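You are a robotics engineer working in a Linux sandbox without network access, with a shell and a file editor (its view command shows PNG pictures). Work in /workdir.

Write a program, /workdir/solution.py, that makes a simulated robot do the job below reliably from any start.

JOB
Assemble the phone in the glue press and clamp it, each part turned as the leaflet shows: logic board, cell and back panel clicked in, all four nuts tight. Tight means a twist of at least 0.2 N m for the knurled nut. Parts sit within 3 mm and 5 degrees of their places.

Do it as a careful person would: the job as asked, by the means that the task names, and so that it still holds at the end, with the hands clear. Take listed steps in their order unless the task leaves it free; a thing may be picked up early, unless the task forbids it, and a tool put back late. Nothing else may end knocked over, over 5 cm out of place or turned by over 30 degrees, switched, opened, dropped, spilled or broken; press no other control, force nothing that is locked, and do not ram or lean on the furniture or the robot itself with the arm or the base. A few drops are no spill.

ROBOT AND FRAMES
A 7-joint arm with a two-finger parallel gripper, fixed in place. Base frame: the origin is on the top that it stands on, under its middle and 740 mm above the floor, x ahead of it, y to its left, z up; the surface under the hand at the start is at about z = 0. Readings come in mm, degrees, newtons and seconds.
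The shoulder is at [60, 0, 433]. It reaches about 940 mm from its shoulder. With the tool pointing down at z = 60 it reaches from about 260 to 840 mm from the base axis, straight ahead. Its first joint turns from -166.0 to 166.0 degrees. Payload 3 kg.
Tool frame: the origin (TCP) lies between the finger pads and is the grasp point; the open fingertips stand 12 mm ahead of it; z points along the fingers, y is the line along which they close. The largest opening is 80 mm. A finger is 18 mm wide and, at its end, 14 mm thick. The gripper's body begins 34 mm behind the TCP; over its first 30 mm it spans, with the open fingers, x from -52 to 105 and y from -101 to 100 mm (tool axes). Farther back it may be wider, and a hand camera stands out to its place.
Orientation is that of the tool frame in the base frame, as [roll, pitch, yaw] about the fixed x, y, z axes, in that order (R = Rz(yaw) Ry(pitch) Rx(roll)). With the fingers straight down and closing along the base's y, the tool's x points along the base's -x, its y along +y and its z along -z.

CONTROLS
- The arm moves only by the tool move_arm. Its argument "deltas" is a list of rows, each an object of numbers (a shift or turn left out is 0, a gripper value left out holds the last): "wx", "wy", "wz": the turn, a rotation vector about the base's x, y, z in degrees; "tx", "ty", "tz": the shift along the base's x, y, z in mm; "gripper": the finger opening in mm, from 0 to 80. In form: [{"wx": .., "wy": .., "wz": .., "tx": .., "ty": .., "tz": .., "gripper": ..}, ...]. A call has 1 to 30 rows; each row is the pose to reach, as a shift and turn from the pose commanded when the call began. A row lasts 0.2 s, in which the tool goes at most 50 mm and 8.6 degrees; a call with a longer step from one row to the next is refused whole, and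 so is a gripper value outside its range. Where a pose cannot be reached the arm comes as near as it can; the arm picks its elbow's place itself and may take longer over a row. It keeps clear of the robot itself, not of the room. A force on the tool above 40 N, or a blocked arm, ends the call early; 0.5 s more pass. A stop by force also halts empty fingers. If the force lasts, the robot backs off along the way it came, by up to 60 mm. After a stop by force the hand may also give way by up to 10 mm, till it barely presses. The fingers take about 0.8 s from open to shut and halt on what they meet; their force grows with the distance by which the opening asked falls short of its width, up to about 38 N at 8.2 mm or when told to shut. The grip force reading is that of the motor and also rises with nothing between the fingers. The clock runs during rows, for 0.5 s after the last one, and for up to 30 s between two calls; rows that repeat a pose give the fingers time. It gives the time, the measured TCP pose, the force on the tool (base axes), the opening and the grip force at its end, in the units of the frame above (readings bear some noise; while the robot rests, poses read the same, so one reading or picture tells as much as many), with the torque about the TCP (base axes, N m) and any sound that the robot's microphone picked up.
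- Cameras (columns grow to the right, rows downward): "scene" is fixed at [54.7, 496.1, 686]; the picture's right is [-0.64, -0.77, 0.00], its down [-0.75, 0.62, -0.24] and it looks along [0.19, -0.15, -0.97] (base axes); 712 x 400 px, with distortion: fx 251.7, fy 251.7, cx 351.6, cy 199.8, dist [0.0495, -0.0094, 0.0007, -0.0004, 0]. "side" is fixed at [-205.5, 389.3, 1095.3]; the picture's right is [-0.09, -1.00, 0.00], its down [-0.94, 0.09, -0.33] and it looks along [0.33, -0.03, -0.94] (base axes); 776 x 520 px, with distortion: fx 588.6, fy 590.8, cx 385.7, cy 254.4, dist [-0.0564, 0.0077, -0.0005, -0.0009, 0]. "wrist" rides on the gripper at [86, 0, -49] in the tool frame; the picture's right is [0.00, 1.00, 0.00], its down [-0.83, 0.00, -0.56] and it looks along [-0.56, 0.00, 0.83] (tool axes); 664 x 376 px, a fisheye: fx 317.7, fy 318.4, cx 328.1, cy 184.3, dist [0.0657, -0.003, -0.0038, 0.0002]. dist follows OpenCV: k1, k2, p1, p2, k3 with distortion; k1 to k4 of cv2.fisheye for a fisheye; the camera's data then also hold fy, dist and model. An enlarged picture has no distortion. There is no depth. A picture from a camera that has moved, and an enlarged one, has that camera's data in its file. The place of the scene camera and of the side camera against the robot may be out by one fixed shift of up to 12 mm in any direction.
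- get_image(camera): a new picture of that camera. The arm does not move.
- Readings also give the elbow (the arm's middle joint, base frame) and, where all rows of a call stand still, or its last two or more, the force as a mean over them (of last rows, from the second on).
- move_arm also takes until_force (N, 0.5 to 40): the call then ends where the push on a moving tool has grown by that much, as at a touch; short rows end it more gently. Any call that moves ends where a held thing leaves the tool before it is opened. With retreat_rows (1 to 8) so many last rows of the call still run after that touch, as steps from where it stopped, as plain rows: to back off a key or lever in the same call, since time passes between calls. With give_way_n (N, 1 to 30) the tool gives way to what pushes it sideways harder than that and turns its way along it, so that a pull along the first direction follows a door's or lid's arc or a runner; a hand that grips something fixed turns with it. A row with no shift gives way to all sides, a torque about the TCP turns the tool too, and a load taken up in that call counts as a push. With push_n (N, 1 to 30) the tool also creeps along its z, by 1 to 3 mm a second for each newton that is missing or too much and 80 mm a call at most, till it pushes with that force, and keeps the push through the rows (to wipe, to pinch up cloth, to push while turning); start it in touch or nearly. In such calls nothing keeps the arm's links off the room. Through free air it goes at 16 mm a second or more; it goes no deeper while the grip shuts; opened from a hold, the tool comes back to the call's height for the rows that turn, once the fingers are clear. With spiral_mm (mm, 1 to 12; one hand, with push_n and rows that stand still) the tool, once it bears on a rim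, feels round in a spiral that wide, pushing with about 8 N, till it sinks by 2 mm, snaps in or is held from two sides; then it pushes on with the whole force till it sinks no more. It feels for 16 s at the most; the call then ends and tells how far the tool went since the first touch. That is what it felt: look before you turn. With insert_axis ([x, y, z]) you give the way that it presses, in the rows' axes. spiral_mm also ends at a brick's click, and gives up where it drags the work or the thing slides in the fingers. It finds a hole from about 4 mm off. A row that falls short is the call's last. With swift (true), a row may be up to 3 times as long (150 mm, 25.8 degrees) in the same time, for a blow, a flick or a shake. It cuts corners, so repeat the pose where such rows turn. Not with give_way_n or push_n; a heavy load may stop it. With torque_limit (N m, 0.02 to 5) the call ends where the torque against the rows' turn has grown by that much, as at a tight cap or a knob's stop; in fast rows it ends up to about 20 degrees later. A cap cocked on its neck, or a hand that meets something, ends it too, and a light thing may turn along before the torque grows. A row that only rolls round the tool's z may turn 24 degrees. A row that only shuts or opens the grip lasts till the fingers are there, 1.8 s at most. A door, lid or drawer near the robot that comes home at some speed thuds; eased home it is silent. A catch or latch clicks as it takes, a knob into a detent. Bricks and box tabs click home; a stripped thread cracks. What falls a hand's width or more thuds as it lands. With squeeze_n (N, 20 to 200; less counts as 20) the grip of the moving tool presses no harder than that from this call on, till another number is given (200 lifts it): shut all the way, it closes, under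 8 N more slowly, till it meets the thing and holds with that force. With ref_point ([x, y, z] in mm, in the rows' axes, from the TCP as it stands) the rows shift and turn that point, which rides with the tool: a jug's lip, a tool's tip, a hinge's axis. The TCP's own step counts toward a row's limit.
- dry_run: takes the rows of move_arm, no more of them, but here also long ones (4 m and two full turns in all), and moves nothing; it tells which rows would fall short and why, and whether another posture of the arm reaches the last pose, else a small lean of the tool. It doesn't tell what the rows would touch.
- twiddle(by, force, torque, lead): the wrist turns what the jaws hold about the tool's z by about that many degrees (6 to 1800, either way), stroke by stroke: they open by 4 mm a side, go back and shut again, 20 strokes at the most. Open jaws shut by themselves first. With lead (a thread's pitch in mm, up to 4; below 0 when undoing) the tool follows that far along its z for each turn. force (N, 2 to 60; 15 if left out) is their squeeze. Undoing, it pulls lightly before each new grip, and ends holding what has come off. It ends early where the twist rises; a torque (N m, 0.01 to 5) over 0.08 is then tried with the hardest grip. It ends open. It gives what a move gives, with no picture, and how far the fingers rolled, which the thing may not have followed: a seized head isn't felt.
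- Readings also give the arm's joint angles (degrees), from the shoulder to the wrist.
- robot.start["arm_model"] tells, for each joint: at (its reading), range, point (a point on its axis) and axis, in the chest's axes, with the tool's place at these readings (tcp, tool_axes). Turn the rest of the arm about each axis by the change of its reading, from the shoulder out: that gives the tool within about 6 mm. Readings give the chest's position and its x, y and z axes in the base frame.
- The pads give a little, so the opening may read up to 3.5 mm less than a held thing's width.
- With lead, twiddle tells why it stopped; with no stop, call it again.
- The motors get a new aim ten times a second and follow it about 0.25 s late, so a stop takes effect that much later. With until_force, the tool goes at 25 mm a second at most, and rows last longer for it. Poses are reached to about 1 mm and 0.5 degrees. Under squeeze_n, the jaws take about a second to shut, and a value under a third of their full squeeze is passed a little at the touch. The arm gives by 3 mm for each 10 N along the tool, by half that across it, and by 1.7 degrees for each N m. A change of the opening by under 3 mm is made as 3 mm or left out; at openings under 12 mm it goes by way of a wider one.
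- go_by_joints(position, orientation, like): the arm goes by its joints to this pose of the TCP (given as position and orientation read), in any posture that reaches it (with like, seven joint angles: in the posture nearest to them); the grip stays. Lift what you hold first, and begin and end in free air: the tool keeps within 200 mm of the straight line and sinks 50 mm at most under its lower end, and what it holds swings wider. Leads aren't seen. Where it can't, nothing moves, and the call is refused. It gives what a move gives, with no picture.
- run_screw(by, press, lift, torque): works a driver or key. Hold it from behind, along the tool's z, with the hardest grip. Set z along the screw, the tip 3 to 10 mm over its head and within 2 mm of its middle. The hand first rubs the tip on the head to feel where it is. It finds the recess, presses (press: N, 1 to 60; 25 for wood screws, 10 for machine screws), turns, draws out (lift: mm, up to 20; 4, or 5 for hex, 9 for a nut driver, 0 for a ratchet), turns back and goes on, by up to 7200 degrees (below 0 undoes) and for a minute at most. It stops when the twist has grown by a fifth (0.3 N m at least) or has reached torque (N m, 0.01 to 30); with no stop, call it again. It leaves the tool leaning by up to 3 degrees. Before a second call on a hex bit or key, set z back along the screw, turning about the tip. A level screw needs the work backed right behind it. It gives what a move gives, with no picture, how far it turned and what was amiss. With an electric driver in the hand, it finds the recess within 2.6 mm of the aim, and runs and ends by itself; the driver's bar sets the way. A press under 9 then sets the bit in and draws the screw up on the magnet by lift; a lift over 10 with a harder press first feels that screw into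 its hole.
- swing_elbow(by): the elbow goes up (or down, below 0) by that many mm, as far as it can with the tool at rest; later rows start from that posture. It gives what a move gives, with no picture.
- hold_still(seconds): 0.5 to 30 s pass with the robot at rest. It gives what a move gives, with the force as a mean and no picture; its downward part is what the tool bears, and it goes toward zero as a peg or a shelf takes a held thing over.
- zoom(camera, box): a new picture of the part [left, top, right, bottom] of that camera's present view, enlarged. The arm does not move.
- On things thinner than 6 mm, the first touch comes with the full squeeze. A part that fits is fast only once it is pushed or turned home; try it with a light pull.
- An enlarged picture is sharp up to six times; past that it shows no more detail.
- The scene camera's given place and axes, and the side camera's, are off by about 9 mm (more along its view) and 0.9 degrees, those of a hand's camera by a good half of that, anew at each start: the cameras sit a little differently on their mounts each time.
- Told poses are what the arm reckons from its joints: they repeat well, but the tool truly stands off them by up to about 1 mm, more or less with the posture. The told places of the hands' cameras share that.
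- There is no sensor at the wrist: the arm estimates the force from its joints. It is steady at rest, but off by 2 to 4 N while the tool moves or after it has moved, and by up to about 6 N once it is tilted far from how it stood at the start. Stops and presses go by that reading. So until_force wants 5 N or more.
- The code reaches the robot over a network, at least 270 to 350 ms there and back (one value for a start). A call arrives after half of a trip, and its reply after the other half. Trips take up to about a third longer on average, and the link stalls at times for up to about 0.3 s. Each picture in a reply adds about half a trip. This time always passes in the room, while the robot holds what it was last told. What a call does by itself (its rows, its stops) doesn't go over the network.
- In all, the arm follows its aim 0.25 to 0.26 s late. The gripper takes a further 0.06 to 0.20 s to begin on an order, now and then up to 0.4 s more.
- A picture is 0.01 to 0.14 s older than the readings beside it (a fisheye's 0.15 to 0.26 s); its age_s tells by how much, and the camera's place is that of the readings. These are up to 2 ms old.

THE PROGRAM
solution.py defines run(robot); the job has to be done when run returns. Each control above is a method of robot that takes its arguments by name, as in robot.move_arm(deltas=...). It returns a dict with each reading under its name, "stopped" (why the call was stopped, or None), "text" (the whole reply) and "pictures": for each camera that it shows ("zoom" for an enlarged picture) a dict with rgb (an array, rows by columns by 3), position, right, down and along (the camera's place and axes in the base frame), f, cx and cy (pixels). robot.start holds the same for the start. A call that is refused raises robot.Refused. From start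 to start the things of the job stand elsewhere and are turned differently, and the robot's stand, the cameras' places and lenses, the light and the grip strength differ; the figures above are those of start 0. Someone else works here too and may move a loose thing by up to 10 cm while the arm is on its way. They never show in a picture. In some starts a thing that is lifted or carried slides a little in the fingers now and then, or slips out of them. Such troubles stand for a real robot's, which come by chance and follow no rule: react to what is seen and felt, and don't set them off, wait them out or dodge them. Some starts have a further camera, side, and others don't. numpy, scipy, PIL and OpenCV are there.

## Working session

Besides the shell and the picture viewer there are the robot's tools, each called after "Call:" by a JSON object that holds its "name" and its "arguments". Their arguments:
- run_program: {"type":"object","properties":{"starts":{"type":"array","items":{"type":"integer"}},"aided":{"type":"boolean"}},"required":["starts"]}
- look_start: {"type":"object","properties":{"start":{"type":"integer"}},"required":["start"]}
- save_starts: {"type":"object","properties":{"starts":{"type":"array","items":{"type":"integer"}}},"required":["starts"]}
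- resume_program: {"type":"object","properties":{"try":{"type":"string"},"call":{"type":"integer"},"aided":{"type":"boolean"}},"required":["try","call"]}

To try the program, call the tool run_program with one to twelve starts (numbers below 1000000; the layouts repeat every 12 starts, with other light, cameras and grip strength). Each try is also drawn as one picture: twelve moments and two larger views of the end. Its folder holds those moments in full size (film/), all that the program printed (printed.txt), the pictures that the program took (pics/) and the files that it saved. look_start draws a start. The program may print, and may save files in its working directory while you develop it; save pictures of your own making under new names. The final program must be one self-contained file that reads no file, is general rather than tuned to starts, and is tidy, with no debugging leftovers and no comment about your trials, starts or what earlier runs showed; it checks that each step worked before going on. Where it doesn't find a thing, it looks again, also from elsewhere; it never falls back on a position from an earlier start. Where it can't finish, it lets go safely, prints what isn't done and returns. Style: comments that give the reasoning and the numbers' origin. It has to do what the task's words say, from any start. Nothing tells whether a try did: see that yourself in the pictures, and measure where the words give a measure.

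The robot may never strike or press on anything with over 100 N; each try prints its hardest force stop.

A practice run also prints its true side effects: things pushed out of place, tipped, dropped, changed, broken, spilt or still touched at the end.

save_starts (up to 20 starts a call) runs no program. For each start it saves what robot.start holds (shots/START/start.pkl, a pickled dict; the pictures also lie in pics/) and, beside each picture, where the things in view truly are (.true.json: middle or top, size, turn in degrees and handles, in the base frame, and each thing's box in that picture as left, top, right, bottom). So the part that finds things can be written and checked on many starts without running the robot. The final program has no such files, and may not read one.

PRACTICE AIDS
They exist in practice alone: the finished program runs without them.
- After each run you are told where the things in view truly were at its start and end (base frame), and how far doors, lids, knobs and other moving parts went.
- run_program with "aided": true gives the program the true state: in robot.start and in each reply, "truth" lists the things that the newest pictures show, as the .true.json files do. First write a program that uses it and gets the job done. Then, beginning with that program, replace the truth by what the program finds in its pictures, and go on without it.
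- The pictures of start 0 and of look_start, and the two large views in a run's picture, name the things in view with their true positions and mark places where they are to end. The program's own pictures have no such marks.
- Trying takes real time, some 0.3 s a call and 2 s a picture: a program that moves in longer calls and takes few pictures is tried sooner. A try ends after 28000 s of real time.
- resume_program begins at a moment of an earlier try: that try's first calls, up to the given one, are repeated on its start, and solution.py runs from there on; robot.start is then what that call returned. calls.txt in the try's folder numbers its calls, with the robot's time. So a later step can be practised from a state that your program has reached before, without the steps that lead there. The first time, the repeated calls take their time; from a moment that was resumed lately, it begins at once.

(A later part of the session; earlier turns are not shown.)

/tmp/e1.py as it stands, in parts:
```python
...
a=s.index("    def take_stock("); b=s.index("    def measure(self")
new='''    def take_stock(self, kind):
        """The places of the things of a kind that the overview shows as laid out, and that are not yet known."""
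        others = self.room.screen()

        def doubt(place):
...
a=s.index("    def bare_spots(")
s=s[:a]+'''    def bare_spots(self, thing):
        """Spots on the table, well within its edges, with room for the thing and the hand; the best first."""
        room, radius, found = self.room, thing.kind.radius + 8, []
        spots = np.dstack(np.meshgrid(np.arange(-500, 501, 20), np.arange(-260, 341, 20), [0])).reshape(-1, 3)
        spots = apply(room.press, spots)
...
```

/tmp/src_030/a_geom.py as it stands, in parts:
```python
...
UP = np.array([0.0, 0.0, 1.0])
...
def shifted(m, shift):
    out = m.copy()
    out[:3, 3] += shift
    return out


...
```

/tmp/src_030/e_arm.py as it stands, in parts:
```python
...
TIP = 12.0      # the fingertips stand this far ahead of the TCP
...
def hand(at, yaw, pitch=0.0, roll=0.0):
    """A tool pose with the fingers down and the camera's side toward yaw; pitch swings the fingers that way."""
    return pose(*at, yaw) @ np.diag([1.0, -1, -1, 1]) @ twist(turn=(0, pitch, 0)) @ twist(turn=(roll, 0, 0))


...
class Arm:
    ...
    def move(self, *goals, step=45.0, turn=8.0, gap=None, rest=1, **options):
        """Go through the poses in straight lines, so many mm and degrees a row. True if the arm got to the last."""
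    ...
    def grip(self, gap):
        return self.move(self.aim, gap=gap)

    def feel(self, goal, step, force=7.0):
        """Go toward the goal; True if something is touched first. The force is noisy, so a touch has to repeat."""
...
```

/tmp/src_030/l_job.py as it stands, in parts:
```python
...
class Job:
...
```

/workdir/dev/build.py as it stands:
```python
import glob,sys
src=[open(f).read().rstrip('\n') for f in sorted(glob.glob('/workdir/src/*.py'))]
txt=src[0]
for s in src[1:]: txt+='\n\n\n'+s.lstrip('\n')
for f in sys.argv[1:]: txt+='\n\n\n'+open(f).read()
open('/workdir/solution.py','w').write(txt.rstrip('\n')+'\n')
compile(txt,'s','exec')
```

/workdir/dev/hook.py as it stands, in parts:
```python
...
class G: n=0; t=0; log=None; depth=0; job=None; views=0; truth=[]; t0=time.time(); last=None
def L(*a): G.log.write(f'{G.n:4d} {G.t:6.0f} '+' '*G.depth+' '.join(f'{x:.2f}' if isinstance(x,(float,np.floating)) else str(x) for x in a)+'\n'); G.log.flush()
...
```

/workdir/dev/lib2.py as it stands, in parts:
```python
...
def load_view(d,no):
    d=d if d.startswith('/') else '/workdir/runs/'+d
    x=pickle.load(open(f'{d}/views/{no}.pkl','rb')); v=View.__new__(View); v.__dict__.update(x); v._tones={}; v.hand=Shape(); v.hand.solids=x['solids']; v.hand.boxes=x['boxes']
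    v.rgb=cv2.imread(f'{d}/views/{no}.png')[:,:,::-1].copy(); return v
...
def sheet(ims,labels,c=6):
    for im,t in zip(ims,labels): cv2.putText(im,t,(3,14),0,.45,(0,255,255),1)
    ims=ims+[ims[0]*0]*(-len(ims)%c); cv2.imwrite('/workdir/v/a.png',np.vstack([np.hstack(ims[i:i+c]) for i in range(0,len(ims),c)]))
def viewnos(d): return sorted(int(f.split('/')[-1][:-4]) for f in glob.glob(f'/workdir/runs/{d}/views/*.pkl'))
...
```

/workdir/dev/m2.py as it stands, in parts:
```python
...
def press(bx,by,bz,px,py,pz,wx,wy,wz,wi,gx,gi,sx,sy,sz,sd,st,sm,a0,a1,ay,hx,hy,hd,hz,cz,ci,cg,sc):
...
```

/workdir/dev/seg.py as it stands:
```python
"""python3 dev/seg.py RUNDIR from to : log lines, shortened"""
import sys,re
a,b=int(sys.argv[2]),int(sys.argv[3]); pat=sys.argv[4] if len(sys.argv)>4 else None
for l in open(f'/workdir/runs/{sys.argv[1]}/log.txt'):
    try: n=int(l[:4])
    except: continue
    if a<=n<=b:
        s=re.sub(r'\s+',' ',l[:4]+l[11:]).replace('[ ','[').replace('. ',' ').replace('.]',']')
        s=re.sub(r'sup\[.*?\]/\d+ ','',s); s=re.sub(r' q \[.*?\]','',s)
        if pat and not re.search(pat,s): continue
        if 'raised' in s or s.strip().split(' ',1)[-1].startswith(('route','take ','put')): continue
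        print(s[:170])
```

```bash
cd /workdir && python3 dev/seg.py 030_start51 554 590 'seek|locate|leads' | head -8; echo; python3 dev/seg.py 030_start55 51 110 'seek|locate|leads' | head -8; echo;  python3 dev/seg.py 030_start58 1361 1400 'seek|locate|leads' | head -5; echo; python3 dev/seg.py 030_start56 846 1100 'seek ->|way_to|trouble|release|measure_hold|set_aside|tip_over' | head -36; echo;  python3 dev/seg.py 030_start53 800 930 'seek ->|way_to|trouble|slide|touch|measure' | head -24
```

```text
 554 seek back panel [446.06 118.96 66.38] 
 558 locate -> [556, 558] [446 119 39] [446 119 25] t0 merit 0.27 TRUE [446 120 25] t0 y-135 [7s] 
 562 leads [560, 562] 
 562 locate -> [560, 562] [459 85 16] [446 119 26] t1 merit 0.25 TRUE [446 120 25] t0 y-135 [7s] 
 562 locate -> [560, 562] [424 138 16] [446 119 25] t0 merit 0.29 TRUE [446 120 25] t0 y-135 [9s] 
 562 locate -> [560, 562] [409 129 16] [446 119 25] t2 merit 0.23 TRUE [446 120 25] t0 y-135 [7s] 
 562 locate -> [560, 562] [475 138 16] [446 119 26] t2 merit 0.22 TRUE [446 120 25] t0 y-135 [7s] 
 562 leads -> [[446.0, 119.0, 25.0], [446.0, 119.0, 26.0], [446.0, 119.0, 25.0], [446.0, 119.0, 26.0]] [36s] 

 51 seek chassis [262.87 -202.28 73.56] 
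 55 locate -> [53, 55] [263 -202 28] [291 -201 27] t89 merit 0.04 TRUE [361 -207 4] t180 y-112 [5s] 
 59 leads [57, 59] 
 59 locate -> [57, 59] [337 -188 16] [326 -201 23] t88 merit 0.06 TRUE [361 -207 4] t180 y-112 [5s] 
 59 locate -> [57, 59] [239 -101 16] [239 -103 -3] t112 merit -0.01 TRUE [361 -207 4] t180 y-112 [5s] 
 59 locate -> [57, 59] [317 -230 16] [330 -211 28] t87 merit 0.02 TRUE [361 -207 4] t180 y-112 [5s] 
 59 locate -> [57, 59] [303 -156 16] [293 -195 16] t83 merit 0.04 TRUE [361 -207 4] t180 y-112 [5s] 
 59 locate -> [57, 59] [241 -288 16] [225 -306 -15] t75 merit -0.00 TRUE [361 -207 4] t180 y-112 [6s] 

1361 seek nut [490.31 -228.14 101.28] 
1365 locate -> [1363, 1365] [490 -228 59] [488 -226 40] t2 merit 0.16 TRUE [487 -226 41] t0 y-58 [4s] 
1369 leads [1367, 1369] 
1369 locate -> [1367, 1369] [501 -241 16] [487 -226 41] t1 merit 0.28 TRUE [487 -226 41] t0 y-58 
1369 locate -> [1367, 1369] [496 -221 16] [487 -226 41] t1 merit 0.34 TRUE [487 -226 41] t0 y-58 

 858 seek -> FOUND [183 -139 24] 0 TRUE [183 -138 24] t0 y-93 sure 0.00 [39s] 
 858 way_to_take -> cost 9.5 lean 30 drop 0.0 w 15.09 [0 -0 28 -180 -30 120] 
 858 way_to_take -> cost 4.8 lean 24 drop 0.0 w 15.09 [-0 0 28 180 -24 170] 
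 858 way_to_take -> cost 5.4 lean 24 drop 0.0 w 15.09 [-0 -0 28 -180 -24 -140] 
 858 way_to_take -> cost 4.8 lean 24 drop 0.0 w 15.09 [-0 0 28 180 -24 170] 
 868 way_to_put -> cost 3.4 lean 24 drop 0.0 
 872 measure_hold -> True [872] [0.13 -0.28 0.43 -0.49 0.26 -0 ] sure 0.00 
 880 way_to_put -> cost 3.5 lean 24 drop 0.0 
 882 measure_hold -> True [882] [-0.21 0.67 -0.06 0.17 0.04 0 ] sure 0.00 
 896 way_to_put -> cost 3.5 lean 24 drop 0.0 
 898 measure_hold -> True [898] [0.16 -0.39 -0.06 0.21 0.08 0 ] sure 0.00 
 912 way_to_put -> cost 3.5 lean 24 drop 0.0 
 914 measure_hold -> True [914] [-0.28 0.07 -0.2 0.11 -0.07 -0 ] sure 0.00 
 920 way_to_put -> cost 3.4 lean 24 drop 0.0 
 922 measure_hold -> True [922] [0.11 -0.23 0.17 0.04 0.2 0 ] sure 0.00 
 934 way_to_put -> cost 3.5 lean 23 drop 0.0 
 936 measure_hold -> True [936] [0.05 0.31 0.04 0.19 0.08 0 ] sure 0.00 
 950 way_to_put -> cost 3.5 lean 23 drop 0.0 
 952 measure_hold -> True [952] [0.18 0.27 -0.28 0.08 0.11 0 ] sure 0.00 
 966 way_to_put -> cost 3.4 lean 23 drop 0.0 
 968 measure_hold -> True [968] [0.2 -0.02 -0.06 -0.14 -0.24 0 ] sure 0.00 
 974 set_aside 
 974 way_to_put -> cost 2.8 lean 23 drop 0.0 
 974 way_to_take -> cost 4.9 lean 24 drop 0.0 w 15.09 [-0 -0 28 -180 -24 -120] 
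 979 release [-0 -0 0 0 0 -0] 
 981 trouble: it has to be taken another way 
 983 way_to_take -> cost 9.5 lean 30 drop 0.0 w 15.09 [0 -0 28 -180 -30 120] 
 983 way_to_take -> cost 4.9 lean 24 drop 0.0 w 15.09 [-0 -0 28 -180 -24 -140] 
 983 way_to_take -> cost 5.5 lean 24 drop 0.0 w 15.09 [-0 -0 28 -180 -24 -140] 
 983 way_to_take -> cost 4.9 lean 24 drop 0.0 w 15.09 [-0 -0 28 -180 -24 -140] 
 993 way_to_put -> cost 3.4 lean 24 drop 0.0 
 997 measure_hold -> True [997] [-0.09 0.38 -0.17 -0.1 0.21 -0 ] sure 0.00 
1005 way_to_put -> cost 3.5 lean 24 drop 0.0 
1007 measure_hold -> True [1007] [-0.78 -0.07 -0.35 -0.04 0.25 -0 ] sure 0.00 
1019 way_to_put -> cost 3.4 lean 23 drop 0.0 
1021 measure_hold -> True [1021] [0.48 0.14 0.32 0.01 0.09 0 ] sure 0.00 

 800 measure -> True [800] [166.32 48.52 0.45 0.1 0.2 -135.01] sure 0.87 
 802 measure -> True [800, 802] [166.32 48.62 0.63 0.15 0.14 -135.01] sure 0.84 
 807 way_to_put -> cost 9.2 lean 54 drop 0.0 
 811 measure_hold -> True [811] [0.02 0.26 -0.08 0.09 -0.15 -0 ] sure 0.00 
 812 measure_press -> True [809, 812] [446.85 121.35 0.03 -134.85] sure 0.00 
 819 way_to_take -> NONE w 0 
 819 way_to_take -> NONE w 0 
 823 measure -> True [821, 823] [371.43 51.31 7.85 90.02 54.56 -120.26] sure 0.68 TRUE [361 56 8] t90 y-120 
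 823 way_to_take -> NONE w 0 
 823 way_to_take -> NONE w 0 
 823 way_to_touch -> cost 0.0 lean 0 drop 0.0 [105.7 -15.2 30.3 180 0 80 ] 
 823 slide [-22.55 -8.21 0 ] 
 828 touch -> 15.35 
 830 trouble: it had to be dragged clear 
 835 seek -> FOUND [348 54 7] 90 TRUE [348 53 7] t90 y-121 sure 0.00 
 835 way_to_take -> NONE w 0 
 835 way_to_take -> NONE w 0 
 839 measure -> True [837, 839] [358.3 48.32 7.99 89.59 54.56 -120.99] sure 0.76 TRUE [348 53 7] t90 y-121 
 839 way_to_take -> NONE w 0 
 839 way_to_take -> NONE w 0 
 839 way_to_touch -> cost 0.0 lean 0 drop 0.0 [117 -22.4 30.6 180 0 49.6] 
 839 slide [-41.37 34.71 0 ] 
 844 touch -> 14.67 
 846 trouble: it had to be dragged clear 
```

```bash
cd /workdir && cat > /tmp/a.py <<'E'
exec(open('dev/lib2.py').read())
C=[('030_start51',558),('030_start55',55),('030_start58',1365),('030_start56',870),('030_start53',850),('030_start51',890),('030_start52',530),('030_start59',850)]
ims=[];lab=[]
for d,n in C:
    n=max(x for x in viewnos(d) if x<=n); ims.append(cv2.resize(load_view(d,n).rgb[:,:,::-1],(340,340),interpolation=cv2.INTER_AREA)); lab.append(f'{d[-2:]} {n}')
sheet(ims,lab,4)
E
python3 /tmp/a.py
```

```text
(no output)
```

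View /workdir/v/a.png

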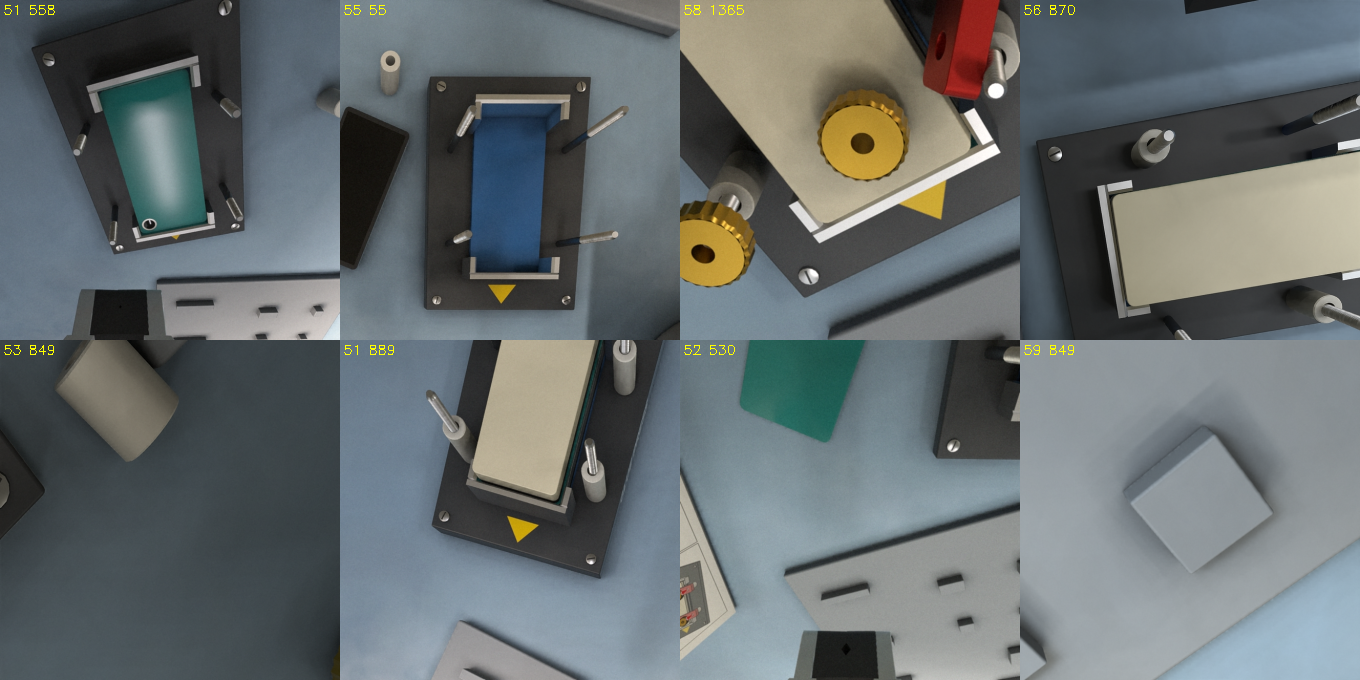

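```bash
cd /workdir && for s in 48 49 51 52 56 59; do grep -B2 -A1 -h "^ *[0-9]* *[0-9]* *! m.*force" runs/030_start$s/log.txt | cut -c1-4,12-260 | sed 's/  */ /g; s/sup\[.*sure/sure/; s/move_arm the force on the tool/F/; s/move_arm along as the tool got/touch/; s/; the rest[^[]*//' | cut -c1-150 | head -10; done; python3 dev/seg.py 030_start52 502 600 'seek ->|way_to|trouble|slide|touch|measure|settle' | head -24
```

```text
 234 inspect -> [234] [ 0.31 2.15 1.98 1.74 -0.23 0.32] sure 0.87 
 234 way_to_touch -> cost 1.5 lean 0 drop 0.0 q [ 66 37 0 149 0 -6 -114] [ 44.8 -16.5 37. 180. 0. 90. ] 
 238 ! move_arm stopped in row 12: the force on the tool passed its limit at 40 N (the readings are from after the stop); the commanded pose is now th
 239 . touch [215.7 356.2 34.8] [-1.6 -3. -0.2] gap 0.00
 312 inspect -> [312] [-0.33 0.31 1.12 1.03 0.1 0.03] sure 0.94 
 312 way_to_touch -> cost 1.5 lean 0 drop 0.0 q [ 16 37 0 154 0 -11 -119] [ 44.8 -16.5 37. -180. 0. 90. ] 
 316 ! move_arm stopped in row 13: the force on the tool passed its limit at 40 N (the readings are from after the stop); the commanded pose is now th
 317 ! move_arm stopped in row 3: the force on the tool passed its limit at 40 N (the readings are from after the stop); the commanded pose is now the
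 317 touch -> 22.23 
--
 425 measure -> True [423, 425] [385.81 317.41 0.78 -0.21 -0.03 -28.81] sure 0.80 TRUE [387 317 2] t0 y-29 
 428 settle -> False [ 0.04 -0.3 0.32] [ 0.02 0.02 -0.19] 
 430 ! move_arm stopped in row 1: the force on the tool passed its limit at 40 N (the readings are from after the stop); the commanded pose is now the
 432 ! grasp raised Trouble('the fingers did not shut on it')
 92 measure -> True [90, 92] [ 589.36 140.72 -0.14 0. -0.41 -135.37] sure 0.88 TRUE [589 142 2] t0 y-135 
 95 settle -> False [-0.17 0.14 0.54] [-0.27 0.14 -0.23] 
 96 ! move_arm stopped in row 1: the force on the tool passed its limit at 40 N (the readings are from after the stop); the commanded pose is now the 
 98 ! grasp raised Trouble('the fingers did not shut on it')
 522 . touch [ 433.6 -350.2 33.3] [-1.5 0.7 0.6] gap 0.00
 523 touch -> 11.72 
 524 ! move_arm stopped in row 5: the force on the tool passed its limit at 40 N (the readings are from after the stop); the commanded pose is now the
 525 ! take raised Trouble('it had to be dragged clear')
--
1054 . touch [ 259.3 -282.6 22.4] [-0.8 0.8 -1.7] gap 0.00
1054 touch -> 10.20 
1055 ! move_arm stopped in row 12: the force on the tool passed its limit at 40 N (the readings are from after the stop); the commanded pose is now th
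1056 ! take raised Trouble('it had to be dragged clear')
 627 measure -> True [625, 627] [348.34 -83.7 0.12 -0.05 -0.02 -87.79] sure 0.92 TRUE [348 -84 1] t0 y-88 
 632 settle -> False [ 0.1 -0.12 0.14] [-0.08 -0.05 0.09] 
 634 ! move_arm stopped in row 1: the force on the tool passed its limit at 40 N (the readings are from after the stop); the commanded pose is now the
 635 grasp -> gap 56.80 58.00 34.90 
--
1983 . touch [ 197.8 -201.3 33.7] [1.3 0.3 2.5] gap 0.00
1983 touch -> 20.46 
1984 ! move_arm stopped in row 28: the force on the tool passed its limit at 40 N (the readings are from after the stop); the commanded pose is now th
1985 ! take raised Trouble('it had to be dragged clear')
--
 129 . touch [540.8 194.7 20.4] [-1.5 0. 0.7] gap 0.00
 129 touch -> 8.08 
 130 ! move_arm stopped in row 8: the force on the tool passed its limit at 40 N (the readings are from after the stop); the commanded pose is now the
 131 ! take raised Trouble('it had to be dragged clear')
--
 172 . touch [541.2 195.8 20.2] [-0.4 -0.7 1.3] gap 0.00
 172 touch -> 7.88 
 173 ! move_arm stopped in row 8: the force on the tool passed its limit at 40 N (the readings are from after the stop); the commanded pose is now the
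 174 ! take raised Trouble('it had to be dragged clear')
--
 514 seek -> FOUND [433 -349 13] 154 TRUE [432 -349 13] t154 y150 sure 0.00 [40s] 
 514 way_to_take -> NONE w 0 
 514 way_to_take -> NONE w 0 
 518 measure -> True [516, 518] [432.76 -349.4 14.09 -154.08 -0.27 149.26] sure 0.73 TRUE [432 -349 13] t154 y150 
 518 way_to_take -> NONE w 0 
 518 way_to_take -> NONE w 0 
 518 way_to_touch -> cost 0.0 lean 0 drop 0.0 [-32.1 117.4 29.9 180 0 -1.6] 
 518 slide [102 0 0] 
 523 touch -> 11.72 
 524 ! move_arm stopped in row 5: the force on the tool passed its limit at 40 N (the readings are from after the stop); the commanded pose is now the measured one [433.2
 525 trouble: it had to be dragged clear 
 538 seek -> FOUND [422 -370 1] 180 TRUE [422 -369 1] t180 y158 sure 0.00 [34s] 
 538 way_to_take -> NONE w 0 
 538 way_to_take -> cost 26.1 lean 30 drop 0.0 w 58.00 [6 -1 -14 0 -30 180] 
 541 measure -> True [541] [421.96 -370.21 1.96 -179.86 0.08 157.7 ] sure 0.70 TRUE [422 -369 1] t180 y158 
 543 measure -> True [541, 543] [422.18 -369.75 1.85 -179.49 0.1 157.97] sure 0.72 TRUE [422 -369 1] t180 y158 
 547 trouble: the fingers met something beside it 
 553 seek -> FOUND [422 -370 1] 179 TRUE [422 -369 1] t180 y158 sure 0.00 [5s] 
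 553 way_to_take -> NONE w 0 
 553 way_to_take -> cost 28.2 lean 24 drop 0.0 w 58.00 [42 -1 -13 0 -24 180] 
 556 measure -> False [556] [421.88 -369.88 1.48 179.46 -0.3 -22.14] sure 0.00 TRUE [422 -369 1] t180 y158 
 558 measure -> False [556, 558] [421.88 -369.88 1.48 179.46 -0.3 -22.14] sure 0.00 TRUE [422 -369 1] t180 y158 
 558 measure -> False [558] [421.88 -369.88 1.48 179.46 -0.3 -22.14] sure 0.00 TRUE [422 -369 1] t180 y158 
 558 trouble: it is not where it was seen 
```

```bash
cd /workdir && grep -h "passed its limit" runs/030_start{48,49,51,56,59}/log.txt runs/028*/log.txt | sed 's/  */ /g; s/: the force on.*now the[^[]*/ /; s/move_arm stopped//' | cut -c1-120; grep -c "passed its limit" runs/028*/log.txt | tr '\n' ' '; sed -n '234,242p' runs/030_start48/calls.txt | cut -c1-220
```

```text
 238 476 !  in row 12 [215.7 356.3 34.8] [-1.5 -2.8 1.9] gap 0.00
 316 719 !  in row 13 [403.2 100. 34.7] [ 0.6 0.9 -0.2] gap 0.00
 317 721 !  in row 3 [402.9 99.7 34.5] [1.2 1.3 0.3] gap 0.00
 430 963 !  in row 1 [385.6 317.1 12.3] [ 0. -1.1 0.7] gap 22.10
1101 2513 !  in row 26 [ 216.5 -111.7 22.1] [-1.9 -0.2 -0.9] gap 10.10
 96 195 !  in row 1 [590.2 141.4 16.2] [-1.4 -1.1 5.4] gap 0.00
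 634 1435 !  in row 1 [ 350.6 -101.6 14.3] [ 0. -1.7 2.6] gap 56.80
1984 3884 !  in row 28 [ 185.9 -268.1 21.8] [ 1.9 -0.4 1.6] gap 0.00
2035 4064 !  in row 21 [ 250.4 -231.9 22.5] [1.9 0.1 1.4] gap 0.00
2052 4114 !  in row 28 [ 227.1 -284.4 20.6] [ 1.8 -1. 0.2] gap 0.00
 130 277 !  in row 8 [539.2 206. 20.5] [-0.3 -0.4 0.7] gap 1.40
 173 360 !  in row 8 [543.1 204.9 20.3] [-0.4 -0.9 0.6] gap 0.00
 381 801 !  in row 12 [403.7 100.1 34.5] [-0.8 -1.8 0.8] gap 0.00
 382 803 !  in row 3 [403.9 100.1 34.7] [-1.4 -1.4 -0.2] gap 0.00
 172 334 !  in row 13 [215.7 356.6 34.8] [-2.2 0.4 2.8] gap 0.00
 173 335 !  in row 4 [216.1 357. 34.8] [-0.8 1.1 1.6] gap 0.00
 166 322 !  in row 13 [403.2 90.7 34.8] [-0.1 -0.5 0.3] gap 0.00
 734 1404 !  in row 1 [387.7 126.2 65.1] [-1.1 1.2 -1.8] gap 24.70
 742 1426 !  in row 1 [387.1 126.1 64.8] [-1.7 0.8 -1.5] gap 24.30
 198 368 !  in row 13 [403.3 98.7 35. ] [-0.8 -1.5 0.9] gap 0.00
 186 389 !  in row 4 [ 399.1 -221.7 34.8] [-0.6 -1.3 1.5] gap 0.00
 171 336 !  in row 13 [405.1 101.9 34.4] [2.4 4.4 1.8] gap 9.30
 902 1782 !  in row 1 [387. 126.7 64.4] [ 1.2 2.7 -0.4] gap 24.80
runs/028_start36/log.txt:2 runs/028_start37/log.txt:1 runs/028_start38/log.txt:0 runs/028_start39/log.txt:2 runs/028_start40/log.txt:0 runs/028_start41/log.txt:1 runs/028_start42/log.txt:0 runs/028_start43/log.txt:0 runs/028_start44/log.txt:0 runs/028_start45/log.txt:1 runs/028_start46/log.txt:0 runs/028_start47/log.txt:2 234 467.5 s zoom
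235 469.2 s move_arm
236 470.3 s go_by_joints
237 472.9 s move_arm
238 476.1 s move_arm
239 477.6 s move_arm
240 479.2 s move_arm
241 483.1 s move_arm
242 485.1 s go_by_joints
```

```bash
cd /workdir && grep -n "== done" runs/028_start36/log.txt | head -5 | cut -c1-60; sed -n '/== done buzzer/,/== done speaker/p' runs/028_start36/log.txt | tail -9 | cut -c1-170; cat > dev/x.py <<'E'
def workx(j):
    G.job=j; h,a=j.hands,j.arm; a.grip(0)
    for x,y,yaw,step,kw in [(44.8,-16.5,90,1,{}),(44.8,-16.5,90,.4,{}),(40,-16.5,90,1,{}),(36,-16.5,90,1,{}),(44.8,-21,90,1,{}),(44.8,-12,90,1,{}),(44.8,-16.5,90,1,{'gap':8}),(44.8,-16.5,90,1,{'push':1}),(44.8,-16.5,90,1,{'sq':20}),(44.8,-16.5,90,1,{}),(-35,18,90,1,{})]:
        tool=j.room.press@hand((x,y,25+TIP),yaw)
        a.move(shifted(a.aim,UP*(80-a.aim[2,3]))); a.move(shifted(tool,UP*40))
        if 'sq' in kw: a.move(a.aim,gap=20,squeeze_n=20)
        a.grip(kw.get('gap',0)); a.move(shifted(tool,2*UP),step=8)
        L('TRY',x,y,yaw,step,kw,a.gap,a.reply['grasp_force'])
        if 'push' in kw: a.move(a.aim,rest=6,push_n=5); L('pushed',a.tcp[:3,3],a.reply['ft_force'])
        else: a.feel(shifted(tool,-6*UP),step)
    a.move(shifted(a.aim,UP*50)); j.to_do=[]
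Job.work=workx
E
```

```text
23:  70    153 == done chassis in its place real 446 cpu 63
42: 104    213 == done camera in its place real 496 cpu 67
61: 138    271 == done buzzer in its place real 544 cpu 71
80: 174    337 == done speaker in its place real 607 cpu 78
99: 210    412 == done port board in its place real 692 cpu 
 165    317  settle -> False [0.55 0.69 0.19] [ 0.04 -0.15 -0.09] 
 165    317  release [-0.7   0.58 11.91  0.15  0.04 -0.09]
 168    320 inspect -> [168] [ 0.88  1.29 -1.12  1.07 -0.37  0.03] sup[0.87]/1 sure 0.83 
 168    320 way_to_touch -> cost 1.5 lean 0 drop 0.0 q [  66   37    0  149    0   -6 -114] [ 44.8 -16.5  37.  180.    0.   90. ] 
 172    334 ! move_arm stopped in row 13: the force on the tool passed its limit at 40 N (the readings are from after the stop); the commanded pose is now the measured on
 173    335 ! move_arm stopped in row 4: the force on the tool passed its limit at 40 N (the readings are from after the stop); the commanded pose is now the measured one
 173    335 touch -> 21.87 
 174    337 stands_proud -> False 
 174    337 == done speaker in its place real 607 cpu 78
```

```bash
cd /workdir && echo "028_start36 174" > dev/resume.txt && python3 dev/build.py dev/hook.py dev/x.py
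```

```text
(no output)
```

Call:
{"name": "resume_program", "arguments": {"try": "028_start36", "call": 174, "aided": true}}

```text
start 36: the program ran to its end; ended at 462 s after 73 calls; force stops 4, the hardest at 40 N; side effects: none; picture: runs/031_start36/film.png
truly, at the start (base frame, mm): phone chassis middle [252.0, 654.0, 20.0], turned -77.0 degrees; rear camera middle [97.0, 659.0, 18.0], turned -77.0 degrees; buzzer motor middle [111.0, 600.0, 18.0], turned -77.0 degrees; ringer speaker middle [151.0, 671.0, 18.0], turned -77.0 degrees; port board middle [169.0, 614.0, 18.0], turned -77.0 degrees; pressure plate middle [351.0, 190.0, 21.0], turned -90.0 degrees; clamp bar middle [228.0, 230.0, 21.0], turned -90.0 degrees; clamp bar middle [228.0, 160.0, 21.0], turned -90.0 degrees; stop sleeve middle [326.0, -76.0, 12.0], turned 137.0 degrees; stop sleeve middle [296.0, 285.0, 12.0], turned 148.0 degrees; stop sleeve middle [299.0, 123.0, 20.0], turned 136.0 degrees; stop sleeve middle [65.0, 328.0, 12.0], turned 145.0 degrees; logic board middle [86.0, 728.0, 18.0], turned -77.0 degrees; pouch cell middle [79.0, 803.0, 18.0], turned -77.0 degrees; back panel middle [216.0, 809.0, 17.0], turned -77.0 degrees; knurled nut middle [51.0, 241.0, 7.0], turned 12.0 degrees
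truly, at the end (base frame, mm): phone chassis middle [231.0, 400.0, 19.0], turned -90.0 degrees; rear camera middle [251.0, 453.0, 20.0], turned -90.0 degrees; buzzer motor middle [251.0, 435.0, 20.0], turned -90.0 degrees; ringer speaker middle [215.0, 350.0, 20.0], turned -90.0 degrees; port board middle [169.0, 614.0, 18.0], turned -77.0 degrees; pressure plate middle [351.0, 190.0, 21.0], turned -90.0 degrees; clamp bar middle [228.0, 230.0, 21.0], turned -90.0 degrees; clamp bar middle [228.0, 160.0, 21.0], turned -90.0 degrees; stop sleeve middle [326.0, -76.0, 12.0], turned 137.0 degrees; stop sleeve middle [296.0, 285.0, 12.0], turned 148.0 degrees; stop sleeve middle [299.0, 123.0, 20.0], turned 136.0 degrees; stop sleeve middle [65.0, 328.0, 12.0], turned 145.0 degrees; logic board middle [86.0, 728.0, 18.0], turned -77.0 degrees; pouch cell middle [79.0, 803.0, 18.0], turned -77.0 degrees; back panel middle [216.0, 809.0, 17.0], turned -77.0 degrees; knurled nut middle [51.0, 241.0, 7.0], turned 12.0 degrees
```

```bash
cd /workdir; sed 's/  */ /g; s/: the force on.*now the[^[]*/ 40N /; s/move_arm stopped//; s/move_arm along as the tool got/touch/' runs/031_start36/log.txt | cut -c1-100
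```

```text
 180 345 TRY 44.80 -16.50 90 1 {} 0.00 0.00
 181 347 . touch [215. 356.4 35.9] [0.6 1.2 2.5] gap 0.00
 182 349 !  in row 3 40N [214.6 356.2 35.4] [ 0.8 -0.9 0.3] gap 0.00
 186 355 TRY 44.80 -16.50 90 0.40 {} 0.00 0.00
 187 359 . touch [215.1 357.3 34.9] [-0.2 0.3 0.7] gap 0.00
 188 361 . touch [214.2 357.1 35. ] [-0.1 0.4 1. ] gap 0.00
 189 363 . touch [214.3 357.2 35. ] [0.1 0.5 0.9] gap 0.00
 193 369 TRY 40 -16.50 90 1 {} 0.00 0.20
 194 371 . touch [214.7 361.4 34.9] [ 0.2 0.2 -0.2] gap 0.00
 195 373 . touch [214.8 361.5 35. ] [-0.2 0. -0.4] gap 0.00
 199 379 TRY 36 -16.50 90 1 {} 0.00 0.10
 200 382 . touch [215.1 364.7 35.1] [1.6 0.4 1.2] gap 0.00
 201 383 . touch [214.4 365.4 34.9] [1.4 0.3 0.1] gap 0.00
 202 385 . touch [215.4 364.4 35.1] [0.9 1. 0.6] gap 0.00
 203 387 . touch [215.1 364.8 35. ] [0.1 1.1 0.2] gap 0.00
 207 393 TRY 44.80 -21 90 1 {} 0.00 0.00
 208 396 . touch [210.4 356.1 35.6] [1.3 0.6 1.3] gap 0.00
 209 397 . touch [210.4 356. 35.6] [1.2 1.1 1.4] gap 0.00
 213 403 TRY 44.80 -12 90 1 {} 0.00 0.00
 214 406 . touch [219.3 356.9 35.1] [-1.2 0.7 1.7] gap 0.00
 215 407 !  in row 4 40N [219.4 357.1 35. ] [0.9 0.3 0.4] gap 0.00
 219 414 TRY 44.80 -16.50 90 1 {'gap': 8} 8.10 0.00
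 220 416 . touch [215. 356.3 35.5] [-1.2 0.8 2.4] gap 8.10
 221 418 . touch [214.7 356.6 35.5] [-1.5 1.5 1.1] gap 8.10
 225 424 TRY 44.80 -16.50 90 1 {'push': 1} 0.00 32.30
 226 426 pushed [215.3 355.9 34.8] [-0.8, -2.7, 6.2]
 231 434 TRY 44.80 -16.50 90 1 {'sq': 20} 0.00 0.10
 232 436 . touch [215.4 356.5 34.9] [ 0.3 -0.3 2.2] gap 0.00
 233 438 . touch [215. 356.1 34.9] [ 0.1 -0.1 0.5] gap 0.00
 237 444 TRY 44.80 -16.50 90 1 {} 0.00 0.00
 238 446 . touch [215.3 355.8 35. ] [-0.2 2. 2.6] gap 0.00
 239 448 . touch [215.3 356.1 35. ] [0.5 1.6 0.9] gap 0.00
 243 454 TRY -35 18 90 1 {} 0.00 0.00
 244 457 . touch [249.4 436.1 35.3] [ 1.2 -0.3 4.2] gap 0.00
 245 459 . touch [249.5 436.3 35.3] [ 1.1 -0.4 3.6] gap 0.00
```

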